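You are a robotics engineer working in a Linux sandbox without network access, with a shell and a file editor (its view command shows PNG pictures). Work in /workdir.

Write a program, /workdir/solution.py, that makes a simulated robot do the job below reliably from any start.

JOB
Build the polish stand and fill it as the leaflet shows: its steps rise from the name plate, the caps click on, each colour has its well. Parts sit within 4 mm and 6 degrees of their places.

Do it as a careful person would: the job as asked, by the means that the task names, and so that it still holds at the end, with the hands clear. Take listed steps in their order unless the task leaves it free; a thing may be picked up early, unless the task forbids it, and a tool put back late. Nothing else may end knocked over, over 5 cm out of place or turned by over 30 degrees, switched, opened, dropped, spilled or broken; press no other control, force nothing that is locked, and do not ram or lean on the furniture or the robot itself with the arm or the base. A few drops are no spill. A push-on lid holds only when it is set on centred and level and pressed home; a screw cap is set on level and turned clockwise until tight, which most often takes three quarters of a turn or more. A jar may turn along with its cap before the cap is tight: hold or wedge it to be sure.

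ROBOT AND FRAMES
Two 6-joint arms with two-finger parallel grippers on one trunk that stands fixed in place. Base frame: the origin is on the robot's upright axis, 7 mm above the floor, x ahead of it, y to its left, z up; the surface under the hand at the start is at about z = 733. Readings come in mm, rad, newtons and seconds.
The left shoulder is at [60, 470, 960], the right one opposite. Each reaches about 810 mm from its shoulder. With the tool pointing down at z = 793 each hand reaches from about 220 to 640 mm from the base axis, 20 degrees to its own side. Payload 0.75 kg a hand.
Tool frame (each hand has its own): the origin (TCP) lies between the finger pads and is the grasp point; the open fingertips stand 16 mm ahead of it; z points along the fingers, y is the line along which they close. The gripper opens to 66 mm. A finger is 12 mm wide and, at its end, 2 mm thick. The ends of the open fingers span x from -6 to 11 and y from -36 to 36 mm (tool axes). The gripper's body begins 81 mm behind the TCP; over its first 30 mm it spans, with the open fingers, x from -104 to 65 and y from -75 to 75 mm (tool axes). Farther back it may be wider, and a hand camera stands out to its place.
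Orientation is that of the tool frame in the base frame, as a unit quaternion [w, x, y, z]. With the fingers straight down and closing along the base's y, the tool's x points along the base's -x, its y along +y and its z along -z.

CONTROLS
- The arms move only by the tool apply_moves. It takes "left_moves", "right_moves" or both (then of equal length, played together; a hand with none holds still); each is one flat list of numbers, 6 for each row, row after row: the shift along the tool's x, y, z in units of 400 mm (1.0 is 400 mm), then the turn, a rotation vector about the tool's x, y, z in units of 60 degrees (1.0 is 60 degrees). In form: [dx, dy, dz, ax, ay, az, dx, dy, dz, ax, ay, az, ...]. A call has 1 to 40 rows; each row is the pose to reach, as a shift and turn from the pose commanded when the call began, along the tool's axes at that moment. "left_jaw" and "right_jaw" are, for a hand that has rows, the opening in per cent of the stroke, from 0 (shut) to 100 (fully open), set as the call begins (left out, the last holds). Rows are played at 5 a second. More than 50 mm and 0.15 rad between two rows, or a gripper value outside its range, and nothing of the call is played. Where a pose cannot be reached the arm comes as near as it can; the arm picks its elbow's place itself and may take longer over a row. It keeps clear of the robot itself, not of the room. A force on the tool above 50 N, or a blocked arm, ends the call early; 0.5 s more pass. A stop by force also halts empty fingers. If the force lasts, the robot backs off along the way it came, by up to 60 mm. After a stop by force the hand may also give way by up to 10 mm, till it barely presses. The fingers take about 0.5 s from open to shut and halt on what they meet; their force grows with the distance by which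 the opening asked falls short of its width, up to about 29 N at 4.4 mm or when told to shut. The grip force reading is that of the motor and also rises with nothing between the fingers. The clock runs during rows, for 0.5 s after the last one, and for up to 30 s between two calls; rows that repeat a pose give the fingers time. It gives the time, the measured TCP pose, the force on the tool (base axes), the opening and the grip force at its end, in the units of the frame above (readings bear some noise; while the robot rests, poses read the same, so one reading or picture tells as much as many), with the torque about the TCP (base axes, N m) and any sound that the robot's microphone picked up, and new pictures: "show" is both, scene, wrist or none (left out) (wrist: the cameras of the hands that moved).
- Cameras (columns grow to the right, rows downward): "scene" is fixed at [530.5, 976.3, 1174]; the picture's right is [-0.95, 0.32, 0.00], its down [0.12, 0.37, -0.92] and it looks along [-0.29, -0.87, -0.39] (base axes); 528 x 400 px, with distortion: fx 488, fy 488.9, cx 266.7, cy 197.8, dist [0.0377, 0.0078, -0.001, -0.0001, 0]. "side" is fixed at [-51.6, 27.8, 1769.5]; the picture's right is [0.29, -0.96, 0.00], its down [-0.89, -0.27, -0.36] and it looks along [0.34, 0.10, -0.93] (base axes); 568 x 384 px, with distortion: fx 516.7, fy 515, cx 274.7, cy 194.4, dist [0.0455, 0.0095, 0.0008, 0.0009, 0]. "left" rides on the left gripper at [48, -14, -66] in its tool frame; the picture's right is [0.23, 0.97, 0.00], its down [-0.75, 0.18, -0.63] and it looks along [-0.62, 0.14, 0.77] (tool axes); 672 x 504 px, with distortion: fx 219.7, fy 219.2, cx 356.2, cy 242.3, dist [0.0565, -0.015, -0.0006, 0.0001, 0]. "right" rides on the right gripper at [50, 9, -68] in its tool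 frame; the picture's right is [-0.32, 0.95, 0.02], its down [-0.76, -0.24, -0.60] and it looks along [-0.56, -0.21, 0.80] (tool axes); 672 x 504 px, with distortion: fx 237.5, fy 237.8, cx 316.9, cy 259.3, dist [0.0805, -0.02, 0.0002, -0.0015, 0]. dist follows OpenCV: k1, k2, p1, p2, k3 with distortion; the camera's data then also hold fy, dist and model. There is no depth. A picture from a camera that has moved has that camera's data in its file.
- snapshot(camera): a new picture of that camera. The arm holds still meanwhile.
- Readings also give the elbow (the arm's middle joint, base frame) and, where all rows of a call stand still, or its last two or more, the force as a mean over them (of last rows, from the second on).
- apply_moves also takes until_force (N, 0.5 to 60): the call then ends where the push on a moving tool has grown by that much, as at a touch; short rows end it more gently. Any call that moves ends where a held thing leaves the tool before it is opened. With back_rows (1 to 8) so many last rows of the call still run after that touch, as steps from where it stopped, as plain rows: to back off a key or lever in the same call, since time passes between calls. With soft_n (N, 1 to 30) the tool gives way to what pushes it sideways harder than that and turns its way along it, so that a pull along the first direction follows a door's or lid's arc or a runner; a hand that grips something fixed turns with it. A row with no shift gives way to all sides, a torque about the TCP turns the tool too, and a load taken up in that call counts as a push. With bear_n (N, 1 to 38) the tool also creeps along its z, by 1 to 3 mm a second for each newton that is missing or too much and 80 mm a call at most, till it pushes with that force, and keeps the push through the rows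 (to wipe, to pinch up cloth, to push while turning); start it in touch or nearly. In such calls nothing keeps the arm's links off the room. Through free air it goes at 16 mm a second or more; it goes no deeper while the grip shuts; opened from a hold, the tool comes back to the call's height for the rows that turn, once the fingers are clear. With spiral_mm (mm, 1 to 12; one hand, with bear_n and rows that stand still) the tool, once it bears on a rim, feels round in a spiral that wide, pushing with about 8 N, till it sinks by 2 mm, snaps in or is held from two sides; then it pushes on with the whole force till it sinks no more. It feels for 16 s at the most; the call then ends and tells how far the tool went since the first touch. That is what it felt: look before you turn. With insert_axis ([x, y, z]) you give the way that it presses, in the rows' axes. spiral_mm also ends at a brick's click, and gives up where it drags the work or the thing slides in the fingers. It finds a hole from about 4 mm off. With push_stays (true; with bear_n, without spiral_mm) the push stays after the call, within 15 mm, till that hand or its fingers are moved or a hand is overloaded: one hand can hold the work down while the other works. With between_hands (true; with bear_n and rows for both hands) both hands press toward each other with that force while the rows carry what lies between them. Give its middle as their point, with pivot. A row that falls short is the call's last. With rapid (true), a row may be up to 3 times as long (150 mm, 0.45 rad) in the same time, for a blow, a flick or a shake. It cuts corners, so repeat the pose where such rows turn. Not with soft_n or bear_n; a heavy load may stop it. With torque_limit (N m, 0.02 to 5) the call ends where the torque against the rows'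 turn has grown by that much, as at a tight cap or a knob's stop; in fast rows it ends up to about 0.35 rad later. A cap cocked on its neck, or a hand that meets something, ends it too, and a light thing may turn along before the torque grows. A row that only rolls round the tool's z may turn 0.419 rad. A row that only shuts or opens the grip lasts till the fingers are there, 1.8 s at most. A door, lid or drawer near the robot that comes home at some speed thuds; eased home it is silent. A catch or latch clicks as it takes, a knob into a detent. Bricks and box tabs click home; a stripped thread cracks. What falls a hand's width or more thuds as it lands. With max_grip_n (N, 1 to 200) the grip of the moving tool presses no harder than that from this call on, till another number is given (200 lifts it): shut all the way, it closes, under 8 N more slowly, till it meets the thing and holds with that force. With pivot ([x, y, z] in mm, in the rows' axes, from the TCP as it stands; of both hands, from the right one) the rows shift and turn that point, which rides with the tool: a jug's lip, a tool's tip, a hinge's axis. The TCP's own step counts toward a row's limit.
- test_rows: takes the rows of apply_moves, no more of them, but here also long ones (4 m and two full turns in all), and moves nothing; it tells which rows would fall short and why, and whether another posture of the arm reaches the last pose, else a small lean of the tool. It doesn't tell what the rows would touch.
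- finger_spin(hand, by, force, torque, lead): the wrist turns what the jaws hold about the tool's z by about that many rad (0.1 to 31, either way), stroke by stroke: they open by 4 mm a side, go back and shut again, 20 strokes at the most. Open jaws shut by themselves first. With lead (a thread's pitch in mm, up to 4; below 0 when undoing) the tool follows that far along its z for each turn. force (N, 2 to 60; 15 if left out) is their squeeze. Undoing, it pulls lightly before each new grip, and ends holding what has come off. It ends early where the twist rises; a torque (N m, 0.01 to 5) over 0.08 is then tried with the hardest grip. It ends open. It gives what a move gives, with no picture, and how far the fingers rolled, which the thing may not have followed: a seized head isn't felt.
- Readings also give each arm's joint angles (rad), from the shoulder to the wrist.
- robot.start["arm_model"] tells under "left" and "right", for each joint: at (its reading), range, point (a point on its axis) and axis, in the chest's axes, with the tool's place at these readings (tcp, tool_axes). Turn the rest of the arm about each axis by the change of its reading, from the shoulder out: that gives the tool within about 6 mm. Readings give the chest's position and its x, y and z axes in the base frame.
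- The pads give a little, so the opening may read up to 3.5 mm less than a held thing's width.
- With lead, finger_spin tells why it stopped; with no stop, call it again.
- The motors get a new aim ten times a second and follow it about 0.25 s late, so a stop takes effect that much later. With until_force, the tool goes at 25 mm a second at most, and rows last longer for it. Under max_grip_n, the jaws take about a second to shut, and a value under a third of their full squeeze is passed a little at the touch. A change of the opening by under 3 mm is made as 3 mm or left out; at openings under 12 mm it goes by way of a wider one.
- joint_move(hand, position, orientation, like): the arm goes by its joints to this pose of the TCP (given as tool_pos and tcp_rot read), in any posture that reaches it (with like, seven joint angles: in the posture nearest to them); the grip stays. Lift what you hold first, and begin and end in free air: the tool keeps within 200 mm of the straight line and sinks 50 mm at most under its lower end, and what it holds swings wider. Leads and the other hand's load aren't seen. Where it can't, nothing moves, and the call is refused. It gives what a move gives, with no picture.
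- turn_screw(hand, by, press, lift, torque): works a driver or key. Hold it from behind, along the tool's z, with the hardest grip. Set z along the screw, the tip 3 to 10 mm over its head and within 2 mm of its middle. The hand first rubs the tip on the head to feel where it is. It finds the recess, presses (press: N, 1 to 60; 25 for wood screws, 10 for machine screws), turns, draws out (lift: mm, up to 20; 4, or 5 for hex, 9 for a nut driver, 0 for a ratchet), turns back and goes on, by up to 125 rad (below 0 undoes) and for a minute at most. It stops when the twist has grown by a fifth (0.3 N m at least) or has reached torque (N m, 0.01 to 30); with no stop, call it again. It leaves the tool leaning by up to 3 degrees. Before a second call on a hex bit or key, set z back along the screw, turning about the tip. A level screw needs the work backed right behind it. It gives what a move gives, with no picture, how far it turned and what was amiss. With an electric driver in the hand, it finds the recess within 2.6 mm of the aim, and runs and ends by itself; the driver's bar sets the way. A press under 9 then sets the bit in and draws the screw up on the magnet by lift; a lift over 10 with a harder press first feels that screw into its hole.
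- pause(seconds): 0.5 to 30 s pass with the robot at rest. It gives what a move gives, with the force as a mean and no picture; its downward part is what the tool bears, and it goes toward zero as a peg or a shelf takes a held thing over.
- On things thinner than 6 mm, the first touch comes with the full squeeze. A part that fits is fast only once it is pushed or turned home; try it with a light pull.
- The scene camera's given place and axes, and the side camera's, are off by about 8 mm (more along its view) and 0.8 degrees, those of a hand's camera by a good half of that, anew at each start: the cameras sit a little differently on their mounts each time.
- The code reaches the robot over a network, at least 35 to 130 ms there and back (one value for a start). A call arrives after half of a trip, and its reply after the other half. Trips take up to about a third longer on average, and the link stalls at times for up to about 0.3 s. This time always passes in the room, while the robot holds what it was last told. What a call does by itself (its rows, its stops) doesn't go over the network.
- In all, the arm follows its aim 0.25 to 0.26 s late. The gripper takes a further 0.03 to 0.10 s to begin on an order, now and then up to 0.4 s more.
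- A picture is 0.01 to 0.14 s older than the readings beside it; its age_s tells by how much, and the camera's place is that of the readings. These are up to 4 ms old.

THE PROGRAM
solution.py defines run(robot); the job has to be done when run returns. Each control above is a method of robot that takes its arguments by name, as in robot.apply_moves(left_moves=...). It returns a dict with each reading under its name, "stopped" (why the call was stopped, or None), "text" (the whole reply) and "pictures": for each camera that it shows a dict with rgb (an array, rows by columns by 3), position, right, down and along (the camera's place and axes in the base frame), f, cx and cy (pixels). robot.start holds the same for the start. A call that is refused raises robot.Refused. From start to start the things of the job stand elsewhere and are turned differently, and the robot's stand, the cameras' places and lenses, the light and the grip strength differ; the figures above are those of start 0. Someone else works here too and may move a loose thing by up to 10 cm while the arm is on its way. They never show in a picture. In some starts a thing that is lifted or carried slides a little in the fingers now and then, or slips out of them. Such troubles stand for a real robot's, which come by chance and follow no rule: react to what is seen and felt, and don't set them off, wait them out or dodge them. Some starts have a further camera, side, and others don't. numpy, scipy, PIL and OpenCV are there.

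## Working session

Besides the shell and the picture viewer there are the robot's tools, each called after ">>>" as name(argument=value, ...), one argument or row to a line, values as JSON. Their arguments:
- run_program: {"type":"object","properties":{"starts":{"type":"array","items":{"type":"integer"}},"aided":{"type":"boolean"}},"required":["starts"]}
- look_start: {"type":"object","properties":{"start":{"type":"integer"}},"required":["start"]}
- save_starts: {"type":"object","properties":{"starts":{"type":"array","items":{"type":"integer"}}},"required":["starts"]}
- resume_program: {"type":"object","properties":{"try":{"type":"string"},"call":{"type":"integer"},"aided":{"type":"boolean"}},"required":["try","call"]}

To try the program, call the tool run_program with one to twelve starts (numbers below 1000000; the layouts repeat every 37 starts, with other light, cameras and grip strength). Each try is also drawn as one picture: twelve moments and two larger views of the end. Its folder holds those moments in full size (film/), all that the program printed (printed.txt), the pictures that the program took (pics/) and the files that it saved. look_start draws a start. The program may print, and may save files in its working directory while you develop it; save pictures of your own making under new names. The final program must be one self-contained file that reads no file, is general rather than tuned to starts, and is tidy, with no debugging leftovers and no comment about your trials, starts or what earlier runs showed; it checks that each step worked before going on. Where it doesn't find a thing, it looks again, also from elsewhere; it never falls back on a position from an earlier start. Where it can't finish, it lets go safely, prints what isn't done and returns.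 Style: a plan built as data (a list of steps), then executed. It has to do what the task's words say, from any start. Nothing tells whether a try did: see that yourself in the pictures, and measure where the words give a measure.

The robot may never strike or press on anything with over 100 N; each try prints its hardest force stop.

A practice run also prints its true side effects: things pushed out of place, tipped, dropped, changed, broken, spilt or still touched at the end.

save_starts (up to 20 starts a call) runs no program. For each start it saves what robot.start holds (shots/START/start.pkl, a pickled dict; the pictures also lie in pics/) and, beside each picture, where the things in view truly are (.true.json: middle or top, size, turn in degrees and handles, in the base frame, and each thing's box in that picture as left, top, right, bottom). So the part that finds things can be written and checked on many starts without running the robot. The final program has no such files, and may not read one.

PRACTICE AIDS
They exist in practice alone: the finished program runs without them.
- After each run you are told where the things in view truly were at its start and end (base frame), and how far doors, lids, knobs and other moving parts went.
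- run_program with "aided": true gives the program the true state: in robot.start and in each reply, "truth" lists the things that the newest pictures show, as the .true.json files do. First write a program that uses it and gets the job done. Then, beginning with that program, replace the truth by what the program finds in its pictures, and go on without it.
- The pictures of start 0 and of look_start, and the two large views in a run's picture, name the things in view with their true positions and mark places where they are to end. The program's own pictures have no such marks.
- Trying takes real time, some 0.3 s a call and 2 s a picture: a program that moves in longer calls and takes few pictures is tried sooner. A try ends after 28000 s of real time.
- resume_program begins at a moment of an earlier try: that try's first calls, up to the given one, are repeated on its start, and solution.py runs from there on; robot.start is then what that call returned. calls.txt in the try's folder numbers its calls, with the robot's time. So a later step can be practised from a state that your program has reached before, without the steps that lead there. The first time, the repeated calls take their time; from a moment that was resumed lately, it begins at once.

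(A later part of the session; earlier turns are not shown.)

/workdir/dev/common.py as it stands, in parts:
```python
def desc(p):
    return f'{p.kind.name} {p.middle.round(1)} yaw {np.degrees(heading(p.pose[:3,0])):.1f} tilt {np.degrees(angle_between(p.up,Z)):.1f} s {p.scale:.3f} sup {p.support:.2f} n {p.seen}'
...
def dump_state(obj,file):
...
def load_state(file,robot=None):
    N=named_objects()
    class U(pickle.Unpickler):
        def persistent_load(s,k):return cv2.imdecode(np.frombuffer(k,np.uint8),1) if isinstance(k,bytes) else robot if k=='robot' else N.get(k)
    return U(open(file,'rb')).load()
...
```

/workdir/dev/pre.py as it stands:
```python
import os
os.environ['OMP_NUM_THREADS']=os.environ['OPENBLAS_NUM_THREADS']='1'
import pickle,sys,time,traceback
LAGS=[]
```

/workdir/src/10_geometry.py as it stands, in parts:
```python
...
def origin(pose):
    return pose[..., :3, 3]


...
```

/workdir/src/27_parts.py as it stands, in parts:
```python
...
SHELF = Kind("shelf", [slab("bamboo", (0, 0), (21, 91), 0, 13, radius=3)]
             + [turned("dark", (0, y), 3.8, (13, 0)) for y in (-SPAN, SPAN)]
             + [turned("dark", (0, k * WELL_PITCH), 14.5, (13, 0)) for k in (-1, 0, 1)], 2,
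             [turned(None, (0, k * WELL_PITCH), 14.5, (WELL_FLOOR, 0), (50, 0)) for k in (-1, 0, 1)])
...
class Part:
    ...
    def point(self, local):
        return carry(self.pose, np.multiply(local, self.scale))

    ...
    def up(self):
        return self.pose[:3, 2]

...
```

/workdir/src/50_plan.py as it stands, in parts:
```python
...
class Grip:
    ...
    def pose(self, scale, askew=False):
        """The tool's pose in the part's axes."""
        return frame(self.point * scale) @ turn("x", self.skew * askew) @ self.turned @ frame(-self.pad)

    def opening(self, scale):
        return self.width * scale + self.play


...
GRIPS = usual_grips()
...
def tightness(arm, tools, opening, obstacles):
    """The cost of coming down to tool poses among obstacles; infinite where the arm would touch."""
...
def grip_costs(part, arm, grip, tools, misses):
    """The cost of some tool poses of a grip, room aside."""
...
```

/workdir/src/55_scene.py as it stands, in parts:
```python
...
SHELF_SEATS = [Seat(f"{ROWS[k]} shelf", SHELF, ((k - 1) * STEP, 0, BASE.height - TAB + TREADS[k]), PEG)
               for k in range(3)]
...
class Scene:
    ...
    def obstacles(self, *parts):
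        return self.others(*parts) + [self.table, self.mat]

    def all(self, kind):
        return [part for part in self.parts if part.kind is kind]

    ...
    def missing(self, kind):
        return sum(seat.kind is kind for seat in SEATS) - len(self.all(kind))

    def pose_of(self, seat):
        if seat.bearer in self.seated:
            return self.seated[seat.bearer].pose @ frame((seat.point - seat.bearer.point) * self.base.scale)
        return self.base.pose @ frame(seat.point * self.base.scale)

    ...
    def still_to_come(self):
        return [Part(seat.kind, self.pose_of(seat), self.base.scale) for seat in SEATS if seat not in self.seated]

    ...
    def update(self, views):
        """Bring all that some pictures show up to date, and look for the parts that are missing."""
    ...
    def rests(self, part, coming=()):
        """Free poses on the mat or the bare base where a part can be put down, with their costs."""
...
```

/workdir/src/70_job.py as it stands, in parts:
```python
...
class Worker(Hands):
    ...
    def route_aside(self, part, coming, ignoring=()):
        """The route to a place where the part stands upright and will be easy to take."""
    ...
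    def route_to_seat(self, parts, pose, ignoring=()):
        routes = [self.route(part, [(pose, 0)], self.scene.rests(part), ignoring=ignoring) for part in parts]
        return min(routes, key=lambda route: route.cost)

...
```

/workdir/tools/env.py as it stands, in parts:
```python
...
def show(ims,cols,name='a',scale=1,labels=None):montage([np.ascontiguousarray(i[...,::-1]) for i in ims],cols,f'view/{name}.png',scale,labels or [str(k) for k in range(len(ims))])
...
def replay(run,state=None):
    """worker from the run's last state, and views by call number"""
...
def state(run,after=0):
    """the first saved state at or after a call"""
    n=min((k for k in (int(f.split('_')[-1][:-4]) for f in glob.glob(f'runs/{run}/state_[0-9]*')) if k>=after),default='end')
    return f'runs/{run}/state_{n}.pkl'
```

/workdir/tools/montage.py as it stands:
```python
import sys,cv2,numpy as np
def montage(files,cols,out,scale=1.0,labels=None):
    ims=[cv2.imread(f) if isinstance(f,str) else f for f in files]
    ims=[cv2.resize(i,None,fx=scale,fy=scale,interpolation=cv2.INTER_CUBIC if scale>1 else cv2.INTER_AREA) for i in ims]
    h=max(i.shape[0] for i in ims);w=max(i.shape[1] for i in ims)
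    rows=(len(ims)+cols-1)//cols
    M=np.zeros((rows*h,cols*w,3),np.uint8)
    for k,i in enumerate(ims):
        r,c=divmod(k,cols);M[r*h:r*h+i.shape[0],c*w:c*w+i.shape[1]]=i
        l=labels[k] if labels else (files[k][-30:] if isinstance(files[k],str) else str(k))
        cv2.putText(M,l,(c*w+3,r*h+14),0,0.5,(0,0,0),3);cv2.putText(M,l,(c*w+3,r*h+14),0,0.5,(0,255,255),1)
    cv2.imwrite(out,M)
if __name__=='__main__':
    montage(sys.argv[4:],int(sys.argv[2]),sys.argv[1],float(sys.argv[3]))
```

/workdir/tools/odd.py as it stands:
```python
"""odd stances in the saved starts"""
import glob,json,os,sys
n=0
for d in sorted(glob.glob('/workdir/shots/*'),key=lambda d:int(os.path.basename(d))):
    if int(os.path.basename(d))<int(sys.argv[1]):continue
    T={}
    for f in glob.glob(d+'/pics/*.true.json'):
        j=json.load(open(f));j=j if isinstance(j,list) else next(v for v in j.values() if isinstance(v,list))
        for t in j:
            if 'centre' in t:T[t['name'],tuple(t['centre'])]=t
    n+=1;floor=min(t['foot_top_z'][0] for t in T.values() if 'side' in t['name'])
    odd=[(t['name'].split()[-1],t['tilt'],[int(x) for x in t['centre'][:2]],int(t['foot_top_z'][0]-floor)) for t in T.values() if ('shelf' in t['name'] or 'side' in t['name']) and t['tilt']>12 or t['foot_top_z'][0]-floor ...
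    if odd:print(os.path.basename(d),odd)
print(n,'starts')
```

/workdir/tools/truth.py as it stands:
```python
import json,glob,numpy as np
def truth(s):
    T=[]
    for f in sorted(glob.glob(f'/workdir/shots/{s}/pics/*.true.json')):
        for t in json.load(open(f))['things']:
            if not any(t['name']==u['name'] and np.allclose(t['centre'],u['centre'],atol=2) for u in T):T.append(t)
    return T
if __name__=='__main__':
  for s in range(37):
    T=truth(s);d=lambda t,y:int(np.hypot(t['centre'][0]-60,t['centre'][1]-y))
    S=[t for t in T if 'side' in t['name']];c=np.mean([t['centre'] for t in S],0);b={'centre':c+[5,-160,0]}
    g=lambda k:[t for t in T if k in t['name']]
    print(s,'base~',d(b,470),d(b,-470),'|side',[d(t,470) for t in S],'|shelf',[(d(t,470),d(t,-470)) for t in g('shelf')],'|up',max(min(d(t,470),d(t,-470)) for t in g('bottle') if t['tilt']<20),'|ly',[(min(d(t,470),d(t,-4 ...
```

```bash
cd /workdir && cat tools/env.py | head -120; cat src/25_shapes.py; ls runs | tail -30
```

```text
"""from env import * : all of src in one namespace + replay helpers"""
import os;os.environ['OMP_NUM_THREADS']=os.environ['OPENBLAS_NUM_THREADS']='1'
import glob,pickle,sys,time,json
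os.chdir('/workdir')
for _f in sorted(glob.glob('src/*.py')):exec(compile(open(_f).read(),_f,'exec'))
from montage import montage
from truth import truth
cv2.setNumThreads(1)
np.set_printoptions(precision=2,suppress=True,linewidth=200)
class Pic(dict):
    def __missing__(s,k):
        if k=='rgb':return cv2.imread(s['file'])[...,::-1]
        raise KeyError(k)
def calls(run):
    d=run if os.path.isdir(run) else 'runs/'+run;f=open(d+'/calls.pkl','rb');C=[]
    while 1:
        try:C.append(pickle.load(f))
        except Exception:break
    files={c:sorted(glob.glob(f'{d}/pics/*_{c}.png'),key=lambda x:int(os.path.basename(x).split('_')[0])) for c in('left','right','scene','side')}
    for _,_,r in C:
        for c in r['pictures']:r['pictures'][c]=Pic(r['pictures'][c],file=files[c].pop(0) if files[c] else None)
    return C
class Fake:
    Refused=KeyError
    def __init__(s,C):s.start=C[0][2]
def views_of(run,upto=None):
    C=calls(run)[:upto];R=Fake(C);A=[Arm(R,n) for n in('left','right')];V=[]
    for i,(_,kw,r) in enumerate(C):
        for a in A:
            if i and a.name in r['pictures']:a.note(r);a.view.call=i;a.view.reply=r;V.append(a.view)
    return A,V,C
def save(im,name='a'):cv2.imwrite(f'view/{name}.png',im[...,::-1])
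def show(ims,cols,name='a',scale=1,labels=None):montage([np.ascontiguousarray(i[...,::-1]) for i in ims],cols,f'view/{name}.png',scale,labels or [str(k) for k in range(len(ims))])
def plane_view(v,pose,u,w,res):
    """picture of the plane z=0 of pose; columns along x from u[0], rows along y from w[0]"""
    g=grid(np.arange(w[0],w[1],res*np.sign(w[1]-w[0])),np.arange(u[0],u[1],res*np.sign(u[1]-u[0])));P=np.concatenate([g[...,::-1],g[...,:1]*0],-1)
    uv=v.project(P@pose[:3,:3].T+origin(pose)).astype(np.float32)
    return cv2.remap(v.rgb,uv,None,cv2.INTER_CUBIC)
def ruled(v,pose,u,w,res,step=10,gamma=1):
    im=(255*(plane_view(v,pose,u,w,res)/255.)**gamma).astype(np.uint8);o=im.copy()
    for k,r in enumerate((u,w)):
        for t in np.arange(np.ceil(min(r)/step)*step,max(r),step):
            p=int(round(abs(t-r[0])/res));cv2.line(o,(p,0)[::1-2*k],(p,3000)[::1-2*k],(0,255,255) if t else (255,0,0))
    im=cv2.addWeighted(im,.75,o,.25,0)
    for k,r in enumerate((u,w)):
        for t in np.arange(np.ceil(min(r)/step)*step,max(r),step):
            p=int(round(abs(t-r[0])/res))
            if step/res>34 or round(t/step)%2==0:cv2.putText(im,'%g'%t,(p-10,im.shape[0]-4) if k==0 else (2,p+4),0,.38,(0,0,255) if im.mean()>130 else (255,255,0))
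    return im
def axes(p,u,w):return frame(p,np.array([u,w,np.cross(u,w)],float).T)
def overlay(v,parts,centre=None,radius=None,size=300,others=()):
    """crop round a point with the outlines drawn"""
    parts=parts if isinstance(parts,(list,tuple)) else [parts]
    if centre is False:c=np.array([336,252]);r=336
    else:
        centre=parts[0].middle if centre is None else np.array(centre,float);radius=radius or parts[0].kind.extent*1.15+4
        c=v.project(centre);r=np.clip(radius*v.focal[0]/max(20,(centre-v.eye)@v.pose[:3,2]),8,336)
    k=size/2/r;M=np.array([[-k,0,size/2+k*c[0]],[0,-k,size/2+k*c[1]]]);im=cv2.warpAffine(v.rgb,M,(size,size),flags=cv2.INTER_CUBIC)
    for n,p in enumerate(parts):
        for q in v.project(p.point(outline(p,v,others)[0]))@M[:,:2].T+M[:,2]:cv2.circle(im,(q*8).astype(int),8,[(0,255,0),(255,0,0),(0,120,255)][n%3 if len(parts)<4 else 0],-1,cv2.LINE_AA,3)
    return im
exec(open('dev/common.py').read())
def aims(run):
    """per call: (n, arm name, aim angles, measured angles, rows, options)"""
    C=calls(run);A={n:Arm(Fake(C),n) for n in('left','right')};P={};out=[]
    for i,(f,kw,r) in enumerate(C):
        if f=='joint_move':n=kw['hand'];P[n]=frame(kw['position'],Rotation.from_quat(np.roll(kw['orientation'],-1)).as_matrix());m=[]
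        elif f=='apply_moves':
            n='left' if 'left_moves' in kw else 'right';m=np.reshape(kw[n+'_moves'],(-1,6))*np.repeat([400,np.pi/3],3);P[n]=P[n]@nudge(np.eye(4),m[-1])
        else:continue
        a=A[n];a.note(dict(r,pictures={}));out.append((i,n,a.linkage.angles(P[n]),a.linkage.angles(a.read),len(m),r))
    return out
def replay(run,state=None):
    """worker from the run's last state, and views by call number"""
    state=state or sorted(glob.glob(f'runs/{run}/state_*.pkl'),key=os.path.getmtime)[-1]
    w=load_state(state);C=calls(run);V={}
    for i,(_,kw,r) in enumerate(C):
        for a in w.arms:
            if i and a.name in r['pictures']:V[i]=(a,r)
    class L(dict):
        def __getitem__(s,i):a,r=dict.__getitem__(s,i);a.note(r);return a.view
    return w,L(V),C
def in_hand(run,a,b,name):
    """true centre of the nearest such thing in tool axes, per call"""
    w,V,C=replay(run)
    for i in range(a,b+1):
        f,kw,r=C[i];arm=w.arms['right_moves' in kw];arm.note(dict(r,pictures={}))
        T=[t for t in r.get('truth',[]) if name in t['name']]
        if T:t=min(T,key=lambda t:norm(t['centre']-origin(arm.tool)));print(i,'P'*bool(r['pictures']),carry(inverse(arm.tool),t['centre']).round(1),'tilt',t['tilt'],'yaw',t['yaw'],'op',arm.opening,origin(arm.tool).round(1),arm.force)
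def events(run):
    f=open(f'runs/{run}/events.pkl','rb');E=[]
    while 1:
        try:E.append(pickle.load(f))
        except Exception:return E
def motion(run,*ns):
    w=load_state(sorted(glob.glob(f'runs/{run}/state_*.pkl'),key=os.path.getmtime)[0]);A={a.name:a for a in w.arms}
    for i,n,aim,meas,rows,r in aims(run):
        if i in ns:
            a=A[n];a.note(dict(r,pictures={}));H=carry(a.tool,hand_points(a.opening,a.mount));near=sorted((round(float(o.distance(H).min()),1),o.kind.name) for o in w.scene.fixtures+[w.scene.table])[:2]
            print(i,n[0],rows,'q',np.degrees(a.angles).round(),'lag',np.degrees(aim-meas).round(1),origin(a.tool).round(),'F',a.force.round(),near,(r['stopped'] or '')[:60],[l[:200] for l in r['text'].splitlines() if ':' not in l[:22] or l.startswith('note')][:2])
def state(run,after=0):
    """the first saved state at or after a call"""
    n=min((k for k in (int(f.split('_')[-1][:-4]) for f in glob.glob(f'runs/{run}/state_[0-9]*')) if k>=after),default='end')
    return f'runs/{run}/state_{n}.pkl'
# ---------------------------------------------------------------- shapes

def prism_distance(points, half, radius):
    """Signed distance from an upright box with rounded corners, or from a cylinder."""
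    x, y = abs(points[..., 0]) - (half[0] - radius), abs(points[..., 1]) - (half[1] - radius)
    flat = np.hypot(np.maximum(x, 0), np.maximum(y, 0)) + np.minimum(np.maximum(x, y), 0) - radius
    tall = abs(points[..., 2]) - half[2]
    return np.hypot(np.maximum(flat, 0), np.maximum(tall, 0)) + np.minimum(np.maximum(flat, tall), 0)


def box_points(xs, ys, zs, spacing):
    """Points on the faces of a box."""
    ticks = [np.linspace(a, b, int(np.ceil(abs(b - a) / spacing)) + 1) for a, b in (xs, ys, zs)]
    points = combinations(*ticks)
    return points[((points == points[0]) | (points == points[-1])).any(1)]


def finger_points():
    """A finger's surface; y counts outward from its pad."""
    #         z, pad from and to x, back from and to x, thickness
    cuts = np.array([(-72, -19, 19, -19, 19, 27), (-45, -19, 19, -28, 28, 27),
                     (-28, -15, 17, -21, 22, 21), (16, -2, 10, -2, 10, 2)], float)
    points = []
    for z in (16, 12, 8, 3, -2, -8, -14, -21, -28, -36, -45, -54, -63, -72):
        a, b, c, d, thick = (np.interp(z, cuts[:, 0], column) for column in cuts.T[1:])
        ring = np.array([(a, 0, z), (b, 0, z), (d, thick, z), (c, thick, z), (a, 0, z)])
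        for start, end in zip(ring, ring[1:]):
            points.extend(np.linspace(start, end, int(norm(end - start) / (7 - z / 9)) + 2)[:-1])
    return np.array(points)


FINGER = finger_points()
PALM = np.r_[box_points((-25, 25), (-75, 75), (-98, -72), 14),
             box_points((-104, -55), (-22, 22), (-135, -96), 17),
             box_points((-35, 35), (-35, 35), (-230, -130), 35)]
FOREARM = box_points((-30, 30), (-30, 30), (110, 270), 40)
FINGERTIPS = np.array([4.0, 0, 16])


def fingers(opening):
    return [(FINGER + Y * opening / 2) * [1, side, 1] for side in (1, -1)]


def hand_points(opening, mount):
    camera = carry(mount, box_points((-9, 9), (-9, 9), (-22, -2), 10))
    return np.concatenate(fingers(opening) + [PALM, camera])
021_start31
021_start9
022_start22
023_start23
023_start26
023_start28
023_start32
023_start33
023_start34
023_start35
023_start36
023_start38
023_start43
023_start52
023_start59
024_start111
024_start113
024_start114
024_start116
024_start41
024_start44
024_start47
024_start48
024_start53
024_start63
024_start70
024_start89
030_start227
030_start42
030_start79
```

```bash
cd /workdir && cat src/10_geometry.py; cat tools/build.py; cat tools/ed.py
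```

```text
# ---------------------------------------------------------------- poses (4 x 4, mm)

X, Y, Z = np.eye(3)


def unit(v):
    return v / np.maximum(norm(v, axis=-1, keepdims=True), 1e-9)


def dot(a, b):
    return np.einsum("...i,...i->...", a, b)


def frame(position=(0, 0, 0), rotation=np.eye(3)):
    position, rotation = np.asarray(position, float), np.asarray(rotation, float)
    pose = np.zeros(np.broadcast_shapes(position.shape[:-1], rotation.shape[:-2]) + (4, 4))
    pose[..., :3, :3], pose[..., :3, 3], pose[..., 3, 3] = rotation, position, 1
    return pose


def turn(axis, angle):
    """Turn about the axis named "x", "y" or "z"; the angle may be an array."""
    i, j = {"x": (1, 2), "y": (2, 0), "z": (0, 1)}[axis]
    pose = np.zeros(np.shape(angle) + (4, 4)) + np.eye(4)
    pose[..., i, i] = pose[..., j, j] = np.cos(angle)
    pose[..., j, i], pose[..., i, j] = np.sin(angle), -np.sin(angle)
    return pose


def origin(pose):
    return pose[..., :3, 3]


def inverse(pose):
    back = np.swapaxes(pose[..., :3, :3], -1, -2)
    return frame(-dot(back, origin(pose)[..., None, :]), back)


def carry(pose, points):
    """Points (n, 3) given in a pose's own axes, in the axes that the pose is given in."""
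    points = np.asarray(points, float)
    if points.ndim == 1:
        return pose[..., :3, :3] @ points + origin(pose)
    return points @ np.swapaxes(pose[..., :3, :3], -1, -2) + origin(pose)[..., None, :]


def nudge(pose, step):
    """Shift by step[:3] and turn about the pose's own origin by the rotation vector step[3:]."""
    step = np.asarray(step, float)
    spin = Rotation.from_rotvec(step[..., 3:]).as_matrix()
    return frame(origin(pose) + step[..., :3], spin @ pose[..., :3, :3])


def between(first, second):
    """The step that nudges the first pose into the second."""
    spin = second[..., :3, :3] @ np.swapaxes(first[..., :3, :3], -1, -2)
    return np.concatenate([origin(second) - origin(first), Rotation.from_matrix(spin).as_rotvec()], -1)


def raised(pose, height):
    return frame(np.multiply.outer(height, Z)) @ pose


def backed(tool, distance):
    """A tool pose drawn back as steeply as the plane of its pads allows."""
    way = unit(Z - tool[..., :3, 1] * tool[..., 2, 1, None])
    return frame(np.multiply.outer(distance, way)) @ tool


def heading(vector):
    return np.arctan2(vector[..., 1], vector[..., 0])


def angle_between(a, b):
    return np.arctan2(norm(np.cross(a, b), axis=-1), dot(a, b))


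def swing(pose, source, target):
    """The pose after the least turn about its origin that takes one direction into another."""
    axis = np.cross(source, target)
    if norm(axis) < 1e-6:
        axis = np.cross(source, [0.6, 0.64, 0.48])
    return nudge(pose, np.r_[0, 0, 0, unit(axis) * angle_between(source, target)])


def grid(*axes):
    return np.stack(np.meshgrid(*axes, indexing="ij"), -1).astype(float)


def combinations(*axes):
    return grid(*axes).reshape(-1, len(axes))


def circle(radius, count=16):
    return radius * turn("z", np.arange(count) * 2 * np.pi / count)[:, :3, 0]


def straight(first, second, count=12):
    return nudge(first, np.outer(np.linspace(0, 1, count), between(first, second)))


def pointing(position, yaw=0, tilt=0, spin=0):
    """A tool pose: fingers down, then tipped toward the yaw and spun about themselves (degrees)."""
    return (frame(position) @ turn("z", np.radians(yaw)) @ turn("y", np.pi - np.radians(tilt))
            @ turn("z", np.radians(spin)))


def upright_axes(x):
    """Axes with this x, a level y and a z that points upward."""
    x, y = unit(x), unit(np.cross(Z, x))
    return np.array([x, y, np.cross(x, y)]).T
import sys,glob,re,os
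os.chdir('/workdir')
def source(final=False):
    parts=[open(f).read().strip('\n') for f in sorted(glob.glob('src/*.py'))]
    text='\n\n\n'.join(parts)+'\n'
    if final:text=''.join(l for l in text.splitlines(True) if not l.rstrip().endswith('#dev'))
    return text
if __name__=='__main__':
    if sys.argv[1:]==['final']:text=source(True)
    else:text=open('dev/pre.py').read()+source()+''.join('\n\n'+open(f).read() for f in sys.argv[1:])+'\n\n'+open('dev/common.py').read()+open('dev/post.py').read()
    compile(text,'solution.py','exec');open('solution.py','w').write(text);print(len(text.splitlines()),'lines')
def sub(f,a,b,n=1):
    f=__import__('glob').glob(f'/workdir/src/{f}*')[0] if isinstance(f,int) else f
    s=open(f).read();assert a in s,(f,a);open(f,'w').write(s.replace(a,b,n))
def cut(f,a,b,new):
    """replace from the start of a up to the start of b (None = end)"""
    f=__import__('glob').glob(f'/workdir/src/{f}*')[0] if isinstance(f,int) else f
    s=open(f).read();i=s.index(a);j=len(s) if b is None else s.index(b,i+1);open(f,'w').write(s[:i]+new+s[j:])
```

```bash
cd /workdir && cat > /tmp/prep.py <<'E'
from env import *
import pickle
for run in ['024_start116','030_start42','030_start79','030_start227']:
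    w,V,C=replay(run,state(run,0)); views=[V[i] for i in sorted(V) if i<=44]; sc=w.scene; sc.parts=[]; sc.update(views)
    print(run,[desc(p) for p in sc.all(SHELF)],[sc.missing(k) for k in GRIPS])
    dump_state(w,f'/tmp/w_{run}.pkl')
E
time ./py /tmp/prep.py; cat dev/common.py
```

```text
    stand [-0.06  0.05  0.13 -0.05  0.03  0.02] 0.87 615
024_start116 ['shelf [317.5  20.7 761. ] yaw 10.6 tilt 0.1 s 0.972 sup 0.78 n 1367', 'shelf [297.  215.5 760.5] yaw 4.0 tilt 0.5 s 0.972 sup 0.82 n 1177', 'shelf [580.1 329.3 750.5] yaw 13.9 tilt 179.9 s 0.972 sup 0.81 n 586'] [0, 0, 0, 0]
    stand [ 0.04  0.06 -0.03 -0.05 -0.01  0.03] 0.92 587
030_start42 ['shelf [317.6  21.1 761.1] yaw 10.6 tilt 0.5 s 0.970 sup 0.77 n 1263', 'shelf [297.1 215.9 760.7] yaw 4.2 tilt 0.5 s 0.970 sup 0.84 n 1143', 'shelf [620.1 402.4 824.9] yaw 97.5 tilt 120.1 s 0.970 sup 0.80 n 561'] [0, 0, 0, 0]
    stand [-0.02  0.11 -0.06 -0.   -0.05  0.03] 0.90 541
030_start79 ['shelf [317.4  20.9 760.3] yaw 10.6 tilt 0.3 s 0.971 sup 0.84 n 1326', 'shelf [297.  215.9 760.2] yaw 4.1 tilt 0.5 s 0.971 sup 0.86 n 1128', 'shelf [582.1 394.4 809.2] yaw 94.2 tilt 136.4 s 0.971 sup 0.79 n 542'] [0, 0, 0, 0]
    stand [ 0.08 -0.08  0.2  -0.05 -0.09  0.03] 0.87 558
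030_start227 ['shelf [316.9  20.4 760.7] yaw 10.6 tilt 0.7 s 0.970 sup 0.83 n 1237', 'shelf [296.5 215.4 760.4] yaw 4.0 tilt 0.9 s 0.970 sup 0.77 n 1189', 'shelf [607.1 416.4 820.8] yaw 98.7 tilt 124.2 s 0.970 sup 0.64 n 560'] [0, 0, 0, 0]
def desc(p):
    return f'{p.kind.name} {p.middle.round(1)} yaw {np.degrees(heading(p.pose[:3,0])):.1f} tilt {np.degrees(angle_between(p.up,Z)):.1f} s {p.scale:.3f} sup {p.support:.2f} n {p.seen}'
DEG=np.array([1,1,1,57.3,57.3,57.3])
def named_objects():
    G=globals();N={k:v for k,v in G.items() if isinstance(v,Kind) or(isinstance(v,type) and v.__module__==Kind.__module__ and k[0].isupper())}
    N.update({'step:'+s.name:s for s in PLAN});N.update({'seat:'+s.name:s for s in SEATS})
    N.update({f'grip:{k.name}:{i}':g for k in GRIPS for i,g in enumerate(GRIPS[k])});return N
def dump_state(obj,file):
    names={id(v):k for k,v in named_objects().items()}
    class P(pickle.Pickler):
        def persistent_id(s,o):
            if type(o).__name__ in('Recorder','Fake'):return 'robot'
            if isinstance(o,np.ndarray) and o.dtype==np.uint8 and o.ndim==3 and o.shape[2]==3:return cv2.imencode('.png',o)[1].tobytes()
            return names.get(id(o))
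    try:
        with open(file,'wb') as f:P(f).dump(obj)
    except Exception as e:print('DUMP FAILED',e)
def load_state(file,robot=None):
    N=named_objects()
    class U(pickle.Unpickler):
        def persistent_load(s,k):return cv2.imdecode(np.frombuffer(k,np.uint8),1) if isinstance(k,bytes) else robot if k=='robot' else N.get(k)
    return U(open(file,'rb')).load()
def hd(h):return f"{h.arm.name[0]} g{h.grip.point.round().astype(int)} w{h.grip.width:.0f} t{np.degrees(np.arccos(-(h.start@h.grip.turned)[2,2])):.0f}>{np.degrees(np.arccos(-(h.end@h.grip.turned)[2,2])):.0f} {origin(h.end).round().astype(int)}{'' if h.end[2,2]>.9 else 'L'}"
def rec(arm,what,part,pose):
    with open('events.pkl','ab') as f:pickle.dump((arm.robot.n,arm.name,what,part.kind.name,part.scale,part.pose,pose,part.support,part.seen),f)
real	0m40.970s
user	0m38.315s
sys	0m0.693s
```

```bash
cd /workdir && ./py - <<'E'
from env import *
for run in ['024_start116','030_start42','030_start79','030_start227']:
    w=load_state(f'/tmp/w_{run}.pkl');sc=w.scene
    p=[p for p in sc.all(SHELF) if p.up[2]<.9][0]
    print(run,desc(p),'mat',sc.mat.lowest,'ends',p.point([[0,-91,0],[0,91,0]]).round(), 'leaflet',origin(sc.leaflet.pose).round(),sc.leaflet.up)
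    obs=sc.obstacles(p)
    for arm in w.arms:
      for k,g in enumerate(GRIPS[SHELF]):
        tools=p.pose@SHELF.spins@g.pose(p.scale)
        sound=(tools[...,2,2]<-.2)&(abs(tools[...,2,1])<.52)
        if not sound.any():continue
        c=grip_costs(p,arm,g,tools,[])
        if np.isfinite(c).any():
            print('  ',arm.name,k,g.point,g.width,c,tightness(arm,tools,g.opening(p.scale),obs),tools[:,:3,2].round(2).tolist())
E
```

```text
024_start116 shelf [580.1 329.3 750.5] yaw 13.9 tilt 179.9 s 0.972 sup 0.81 n 586 mat 743.1835603293945 ends [[559. 415. 757.]
 [601. 243. 757.]] leaflet [697. 263. 879.] [-0.84 -0.2   0.5 ]
   left 49 [0. 0. 5.] 42 [0.08  inf] [inf inf] [[0.12, -0.48, -0.87], [-0.12, 0.49, -0.87]]
   left 50 [ 0. 15.  5.] 42 [0.06  inf] [inf inf] [[0.12, -0.48, -0.87], [-0.12, 0.49, -0.87]]
   left 51 [ 0. 40.  5.] 42 [0.16 0.61] [inf inf] [[0.12, -0.48, -0.87], [-0.12, 0.49, -0.87]]
   left 53 [0. 0. 5.] 42 [0.16  inf] [inf inf] [[0.17, -0.69, -0.71], [-0.17, 0.69, -0.71]]
   left 54 [ 0. 15.  5.] 42 [0.13  inf] [inf inf] [[0.17, -0.69, -0.71], [-0.17, 0.69, -0.71]]
   left 55 [ 0. 40.  5.] 42 [0.24  inf] [inf inf] [[0.17, -0.69, -0.71], [-0.17, 0.69, -0.71]]
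   left 57 [0. 0. 5.] 42 [0.33  inf] [inf inf] [[0.21, -0.84, -0.5], [-0.21, 0.84, -0.5]]
   left 58 [ 0. 15.  5.] 42 [0.31  inf] [inf inf] [[0.21, -0.84, -0.5], [-0.21, 0.84, -0.5]]
   left 110 [0. 0. 5.] 42 [0.08  inf] [inf inf] [[0.12, -0.48, -0.87], [-0.12, 0.49, -0.87]]
   left 111 [ 0. 15.  5.] 42 [0.05 0.67] [inf inf] [[0.12, -0.48, -0.87], [-0.12, 0.49, -0.87]]
   left 112 [ 0. 40.  5.] 42 [0.16 0.53] [inf inf] [[0.12, -0.48, -0.87], [-0.12, 0.49, -0.87]]
   left 114 [0. 0. 5.] 42 [0.15  inf] [inf inf] [[0.17, -0.69, -0.71], [-0.17, 0.69, -0.71]]
   left 115 [ 0. 15.  5.] 42 [0.12  inf] [inf inf] [[0.17, -0.69, -0.71], [-0.17, 0.69, -0.71]]
   left 116 [ 0. 40.  5.] 42 [0.23  inf] [inf inf] [[0.17, -0.69, -0.71], [-0.17, 0.69, -0.71]]
   left 118 [0. 0. 5.] 42 [0.31  inf] [inf inf] [[0.21, -0.84, -0.5], [-0.21, 0.84, -0.5]]
030_start42 shelf [620.1 402.4 824.9] yaw 97.5 tilt 120.1 s 0.970 sup 0.80 n 561 mat 742.6779128734394 ends [[568. 409. 753.]
 [661. 394. 903.]] leaflet [694. 264. 879.] [-0.84 -0.21  0.5 ]
   left 49 [0. 0. 5.] 42 [ inf 0.14] [ inf 0.03] [[0.99, 0.13, -0.01], [0.47, 0.22, -0.86]]
   left 50 [ 0. 15.  5.] 42 [ inf 0.11] [ inf 0.03] [[0.99, 0.13, -0.01], [0.47, 0.22, -0.86]]
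   left 51 [ 0. 40.  5.] 42 [ inf 0.21] [ inf 0.04] [[0.99, 0.13, -0.01], [0.47, 0.22, -0.86]]
   left 53 [0. 0. 5.] 42 [ inf 0.11] [ inf 0.27] [[0.97, 0.08, 0.24], [0.22, 0.2, -0.95]]
   left 54 [ 0. 15.  5.] 42 [ inf 0.08] [ inf 0.27] [[0.97, 0.08, 0.24], [0.22, 0.2, -0.95]]
   left 55 [ 0. 40.  5.] 42 [ inf 0.17] [ inf 0.28] [[0.97, 0.08, 0.24], [0.22, 0.2, -0.95]]
   left 57 [0. 0. 5.] 42 [ inf 0.28] [inf inf] [[0.88, 0.03, 0.48], [-0.03, 0.17, -0.98]]
   left 58 [ 0. 15.  5.] 42 [inf 0.2] [inf inf] [[0.88, 0.03, 0.48], [-0.03, 0.17, -0.98]]
   left 110 [0. 0. 5.] 42 [ inf 0.14] [ inf 0.03] [[0.99, 0.13, -0.01], [0.47, 0.22, -0.86]]
   left 111 [ 0. 15.  5.] 42 [ inf 0.11] [ inf 0.03] [[0.99, 0.13, -0.01], [0.47, 0.22, -0.86]]
   left 112 [ 0. 40.  5.] 42 [ inf 0.21] [1.64 0.04] [[0.99, 0.13, -0.01], [0.47, 0.22, -0.86]]
   left 114 [0. 0. 5.] 42 [ inf 0.14] [ inf 0.03] [[0.97, 0.08, 0.24], [0.22, 0.2, -0.95]]
   left 115 [ 0. 15.  5.] 42 [inf 0.1] [ inf 0.03] [[0.97, 0.08, 0.24], [0.22, 0.2, -0.95]]
   left 116 [ 0. 40.  5.] 42 [ inf 0.18] [ inf 0.04] [[0.97, 0.08, 0.24], [0.22, 0.2, -0.95]]
030_start79 shelf [582.1 394.4 809.2] yaw 94.2 tilt 136.4 s 0.971 sup 0.79 n 542 mat 742.5019446516934 ends [[514. 390. 753.]
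 [642. 398. 875.]] leaflet [695. 263. 879.] [-0.84 -0.21  0.5 ]
   left 49 [0. 0. 5.] 42 [ inf 0.04] [inf  0.] [[0.96, 0.07, -0.28], [0.23, 0.03, -0.97]]
   left 50 [ 0. 15.  5.] 42 [ inf 0.01] [inf  0.] [[0.96, 0.07, -0.28], [0.23, 0.03, -0.97]]
   left 51 [ 0. 40.  5.] 42 [inf 0.1] [inf  0.] [[0.96, 0.07, -0.28], [0.23, 0.03, -0.97]]
   left 53 [0. 0. 5.] 42 [ inf 0.04] [inf inf] [[1.0, 0.07, -0.03], [-0.03, 0.01, -1.0]]
   left 54 [ 0. 15.  5.] 42 [inf  0.] [inf inf] [[1.0, 0.07, -0.03], [-0.03, 0.01, -1.0]]
   left 55 [ 0. 40.  5.] 42 [ inf 0.09] [inf inf] [[1.0, 0.07, -0.03], [-0.03, 0.01, -1.0]]
   left 57 [0. 0. 5.] 42 [ inf 0.42] [inf inf] [[0.97, 0.07, 0.23], [-0.28, -0.01, -0.96]]
   left 58 [ 0. 15.  5.] 42 [ inf 0.25] [inf inf] [[0.97, 0.07, 0.23], [-0.28, -0.01, -0.96]]
   left 110 [0. 0. 5.] 42 [ inf 0.28] [inf  0.] [[0.96, 0.07, -0.28], [0.23, 0.03, -0.97]]
   left 111 [ 0. 15.  5.] 42 [ inf 0.22] [inf  0.] [[0.96, 0.07, -0.28], [0.23, 0.03, -0.97]]
   left 112 [ 0. 40.  5.] 42 [ inf 0.27] [0. 0.] [[0.96, 0.07, -0.28], [0.23, 0.03, -0.97]]
   left 114 [0. 0. 5.] 42 [ inf 0.43] [inf  0.] [[1.0, 0.07, -0.03], [-0.03, 0.01, -1.0]]
   left 115 [ 0. 15.  5.] 42 [ inf 0.39] [inf  0.] [[1.0, 0.07, -0.03], [-0.03, 0.01, -1.0]]
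   left 116 [ 0. 40.  5.] 42 [ inf 0.46] [inf  0.] [[1.0, 0.07, -0.03], [-0.03, 0.01, -1.0]]
   left 118 [0. 0. 5.] 42 [inf 0.5] [inf inf] [[0.97, 0.07, 0.23], [-0.28, -0.01, -0.96]]
030_start227 shelf [607.1 416.4 820.8] yaw 98.7 tilt 124.2 s 0.970 sup 0.64 n 560 mat 743.0352941051992 ends [[552. 413. 752.]
 [652. 418. 897.]] leaflet [694. 263. 879.] [-0.84 -0.21  0.5 ]
   left 49 [0. 0. 5.] 42 [ inf 0.08] [inf  0.] [[0.98, 0.16, -0.08], [0.42, 0.13, -0.9]]
   left 50 [ 0. 15.  5.] 42 [ inf 0.04] [inf  0.] [[0.98, 0.16, -0.08], [0.42, 0.13, -0.9]]
   left 51 [ 0. 40.  5.] 42 [ inf 0.17] [inf  0.] [[0.98, 0.16, -0.08], [0.42, 0.13, -0.9]]
   left 53 [0. 0. 5.] 42 [ inf 0.05] [ inf 1.27] [[0.97, 0.14, 0.18], [0.17, 0.1, -0.98]]
   left 54 [ 0. 15.  5.] 42 [ inf 0.02] [ inf 1.02] [[0.97, 0.14, 0.18], [0.17, 0.1, -0.98]]
   left 55 [ 0. 40.  5.] 42 [ inf 0.11] [ inf 0.66] [[0.97, 0.14, 0.18], [0.17, 0.1, -0.98]]
   left 57 [0. 0. 5.] 42 [ inf 0.16] [inf inf] [[0.9, 0.1, 0.43], [-0.09, 0.06, -0.99]]
   left 58 [ 0. 15.  5.] 42 [ inf 0.09] [inf inf] [[0.9, 0.1, 0.43], [-0.09, 0.06, -0.99]]
   left 110 [0. 0. 5.] 42 [ inf 0.08] [inf  0.] [[0.98, 0.16, -0.08], [0.42, 0.13, -0.9]]
   left 111 [ 0. 15.  5.] 42 [ inf 0.05] [inf  0.] [[0.98, 0.16, -0.08], [0.42, 0.13, -0.9]]
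   left 112 [ 0. 40.  5.] 42 [ inf 0.18] [0.94 0.  ] [[0.98, 0.16, -0.08], [0.42, 0.13, -0.9]]
   left 114 [0. 0. 5.] 42 [ inf 0.18] [inf  0.] [[0.97, 0.14, 0.18], [0.17, 0.1, -0.98]]
   left 115 [ 0. 15.  5.] 42 [ inf 0.13] [inf  0.] [[0.97, 0.14, 0.18], [0.17, 0.1, -0.98]]
   left 116 [ 0. 40.  5.] 42 [ inf 0.19] [inf  0.] [[0.97, 0.14, 0.18], [0.17, 0.1, -0.98]]
```

```bash
cd /workdir && ls runs/024_start116 runs/024_start116/pics | head -30; KEEP=1 ./py - <<'E'
from env import *
ims=[]
for run in ['024_start116','030_start42','030_start79','030_start227']:
    f=glob.glob(f'runs/{run}/pics/000_scene.png')[0];ims.append(cv2.imread(f)[...,::-1])
show(ims,2,name='b')
E
```

```text
runs/024_start116:
calls.pkl
calls.txt
events.pkl
film
film.png
out.txt
pics
printed.txt
solution.py
state_139.pkl
state_143.pkl
state_147.pkl
state_151.pkl
state_155.pkl
state_159.pkl
state_163.pkl
state_167.pkl
state_171.pkl
state_44.pkl
state_end.pkl

runs/024_start116/pics:
000_left.json
000_left.png
000_right.json
000_right.png
000_scene.json
000_scene.png
000_side.json
```

View /workdir/view/b.png

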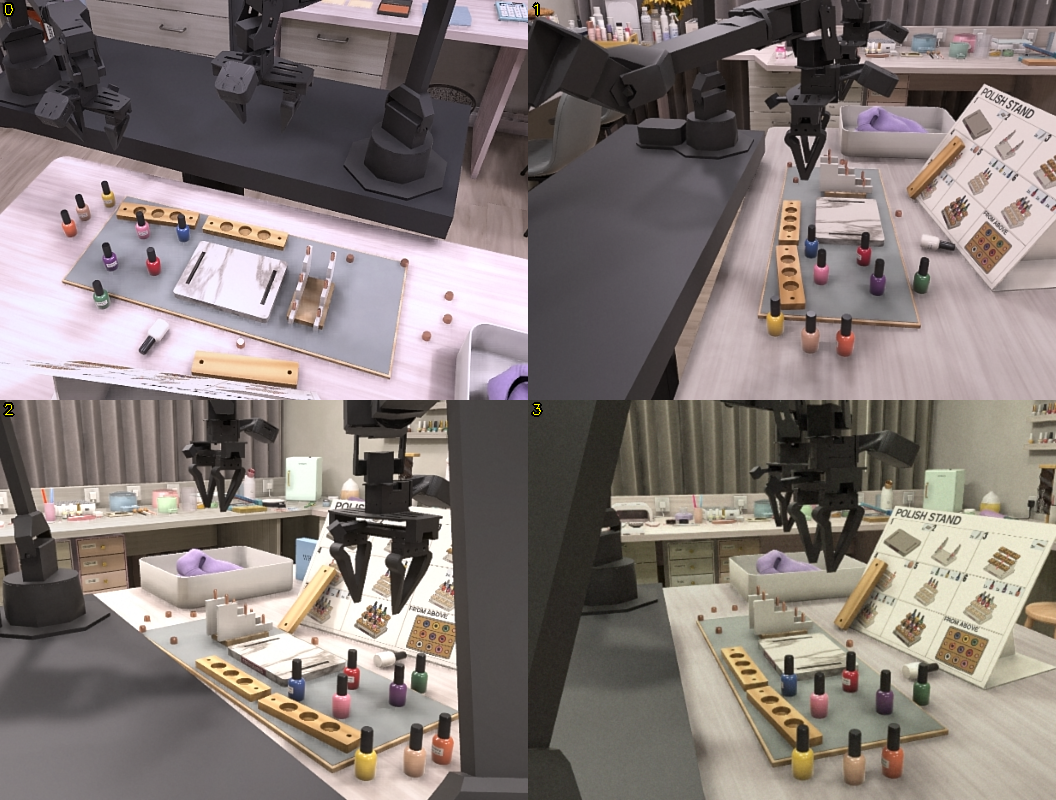

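```bash
cd /workdir && python tools/odd.py 0 | grep -i shelf; ./py - <<'E'
from env import *
for run in ['030_start42','030_start79','030_start227']:
    w=load_state(f'/tmp/w_{run}.pkl');sc=w.scene
    p=[p for p in sc.all(SHELF) if p.up[2]<.9][0]
    t=time.time();r=w.route_aside(p,sc.still_to_come());print(run,r.cost,r.handover,' | '.join(map(hd,r.hops)),time.time()-t)
    t=time.time();r=w.route_to_seat([p],sc.pose_of(SHELF_SEATS[2]));print(run,r.cost,r.handover,' | '.join(map(hd,r.hops)),time.time()-t)
    print(len(sc.rests(p,sc.still_to_come())))
E
```

```text
1 [('shelf', 19, [343, 119], -10)]
5 [('shelf', 20, [544, 346], -9)]
15 [('shelf', 20, [296, -161], -10)]
18 [('shelf', 15, [333, 244], -10)]
30 [('shelf', 23, [594, 300], -11)]
33 [('shelf', 17, [291, 4], -10)]
42 [('shelf', 120, [618, 403], -10)]
79 [('shelf', 136, [580, 394], -9)]
116 [('shelf', 180, [578, 330], -9)]
153 [('shelf', 121, [617, 400], -10)]
190 [('shelf', 124, [609, 406], -10)]
200 [('shelf', 20, [296, -161], -10)]
203 [('shelf', 15, [333, 244], -10)]
215 [('shelf', 23, [594, 300], -11)]
218 [('shelf', 17, [291, 4], -10)]
223 [('shelf', 19, [343, 119], -10)]
227 [('shelf', 124, [605, 417], -10)]
237 [('shelf', 20, [296, -161], -10)]
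240 [('shelf', 15, [333, 244], -10)]
252 [('shelf', 23, [594, 300], -11)]
255 [('shelf', 17, [291, 4], -10)]
260 [('shelf', 19, [343, 119], -10)]
264 [('shelf', 120, [618, 407], -10)]
274 [('shelf', 20, [296, -161], -10)]
277 [('shelf', 15, [333, 244], -10)]
301 [('shelf', 180, [569, 345], -9)]
338 [('shelf', 121, [619, 392], -10)]
412 [('shelf', 180, [567, 341], -9)]
449 [('shelf', 121, [617, 401], -10)]
486 [('shelf', 124, [607, 409], -10)]
030_start42 inf False  1.9148318767547607
030_start42 inf False  1.9568216800689697
2
030_start79 inf False  1.9741404056549072
030_start79 inf False  1.7968225479125977
2
030_start227 inf False  1.9701688289642334
030_start227 inf False  1.9225072860717773
2
```

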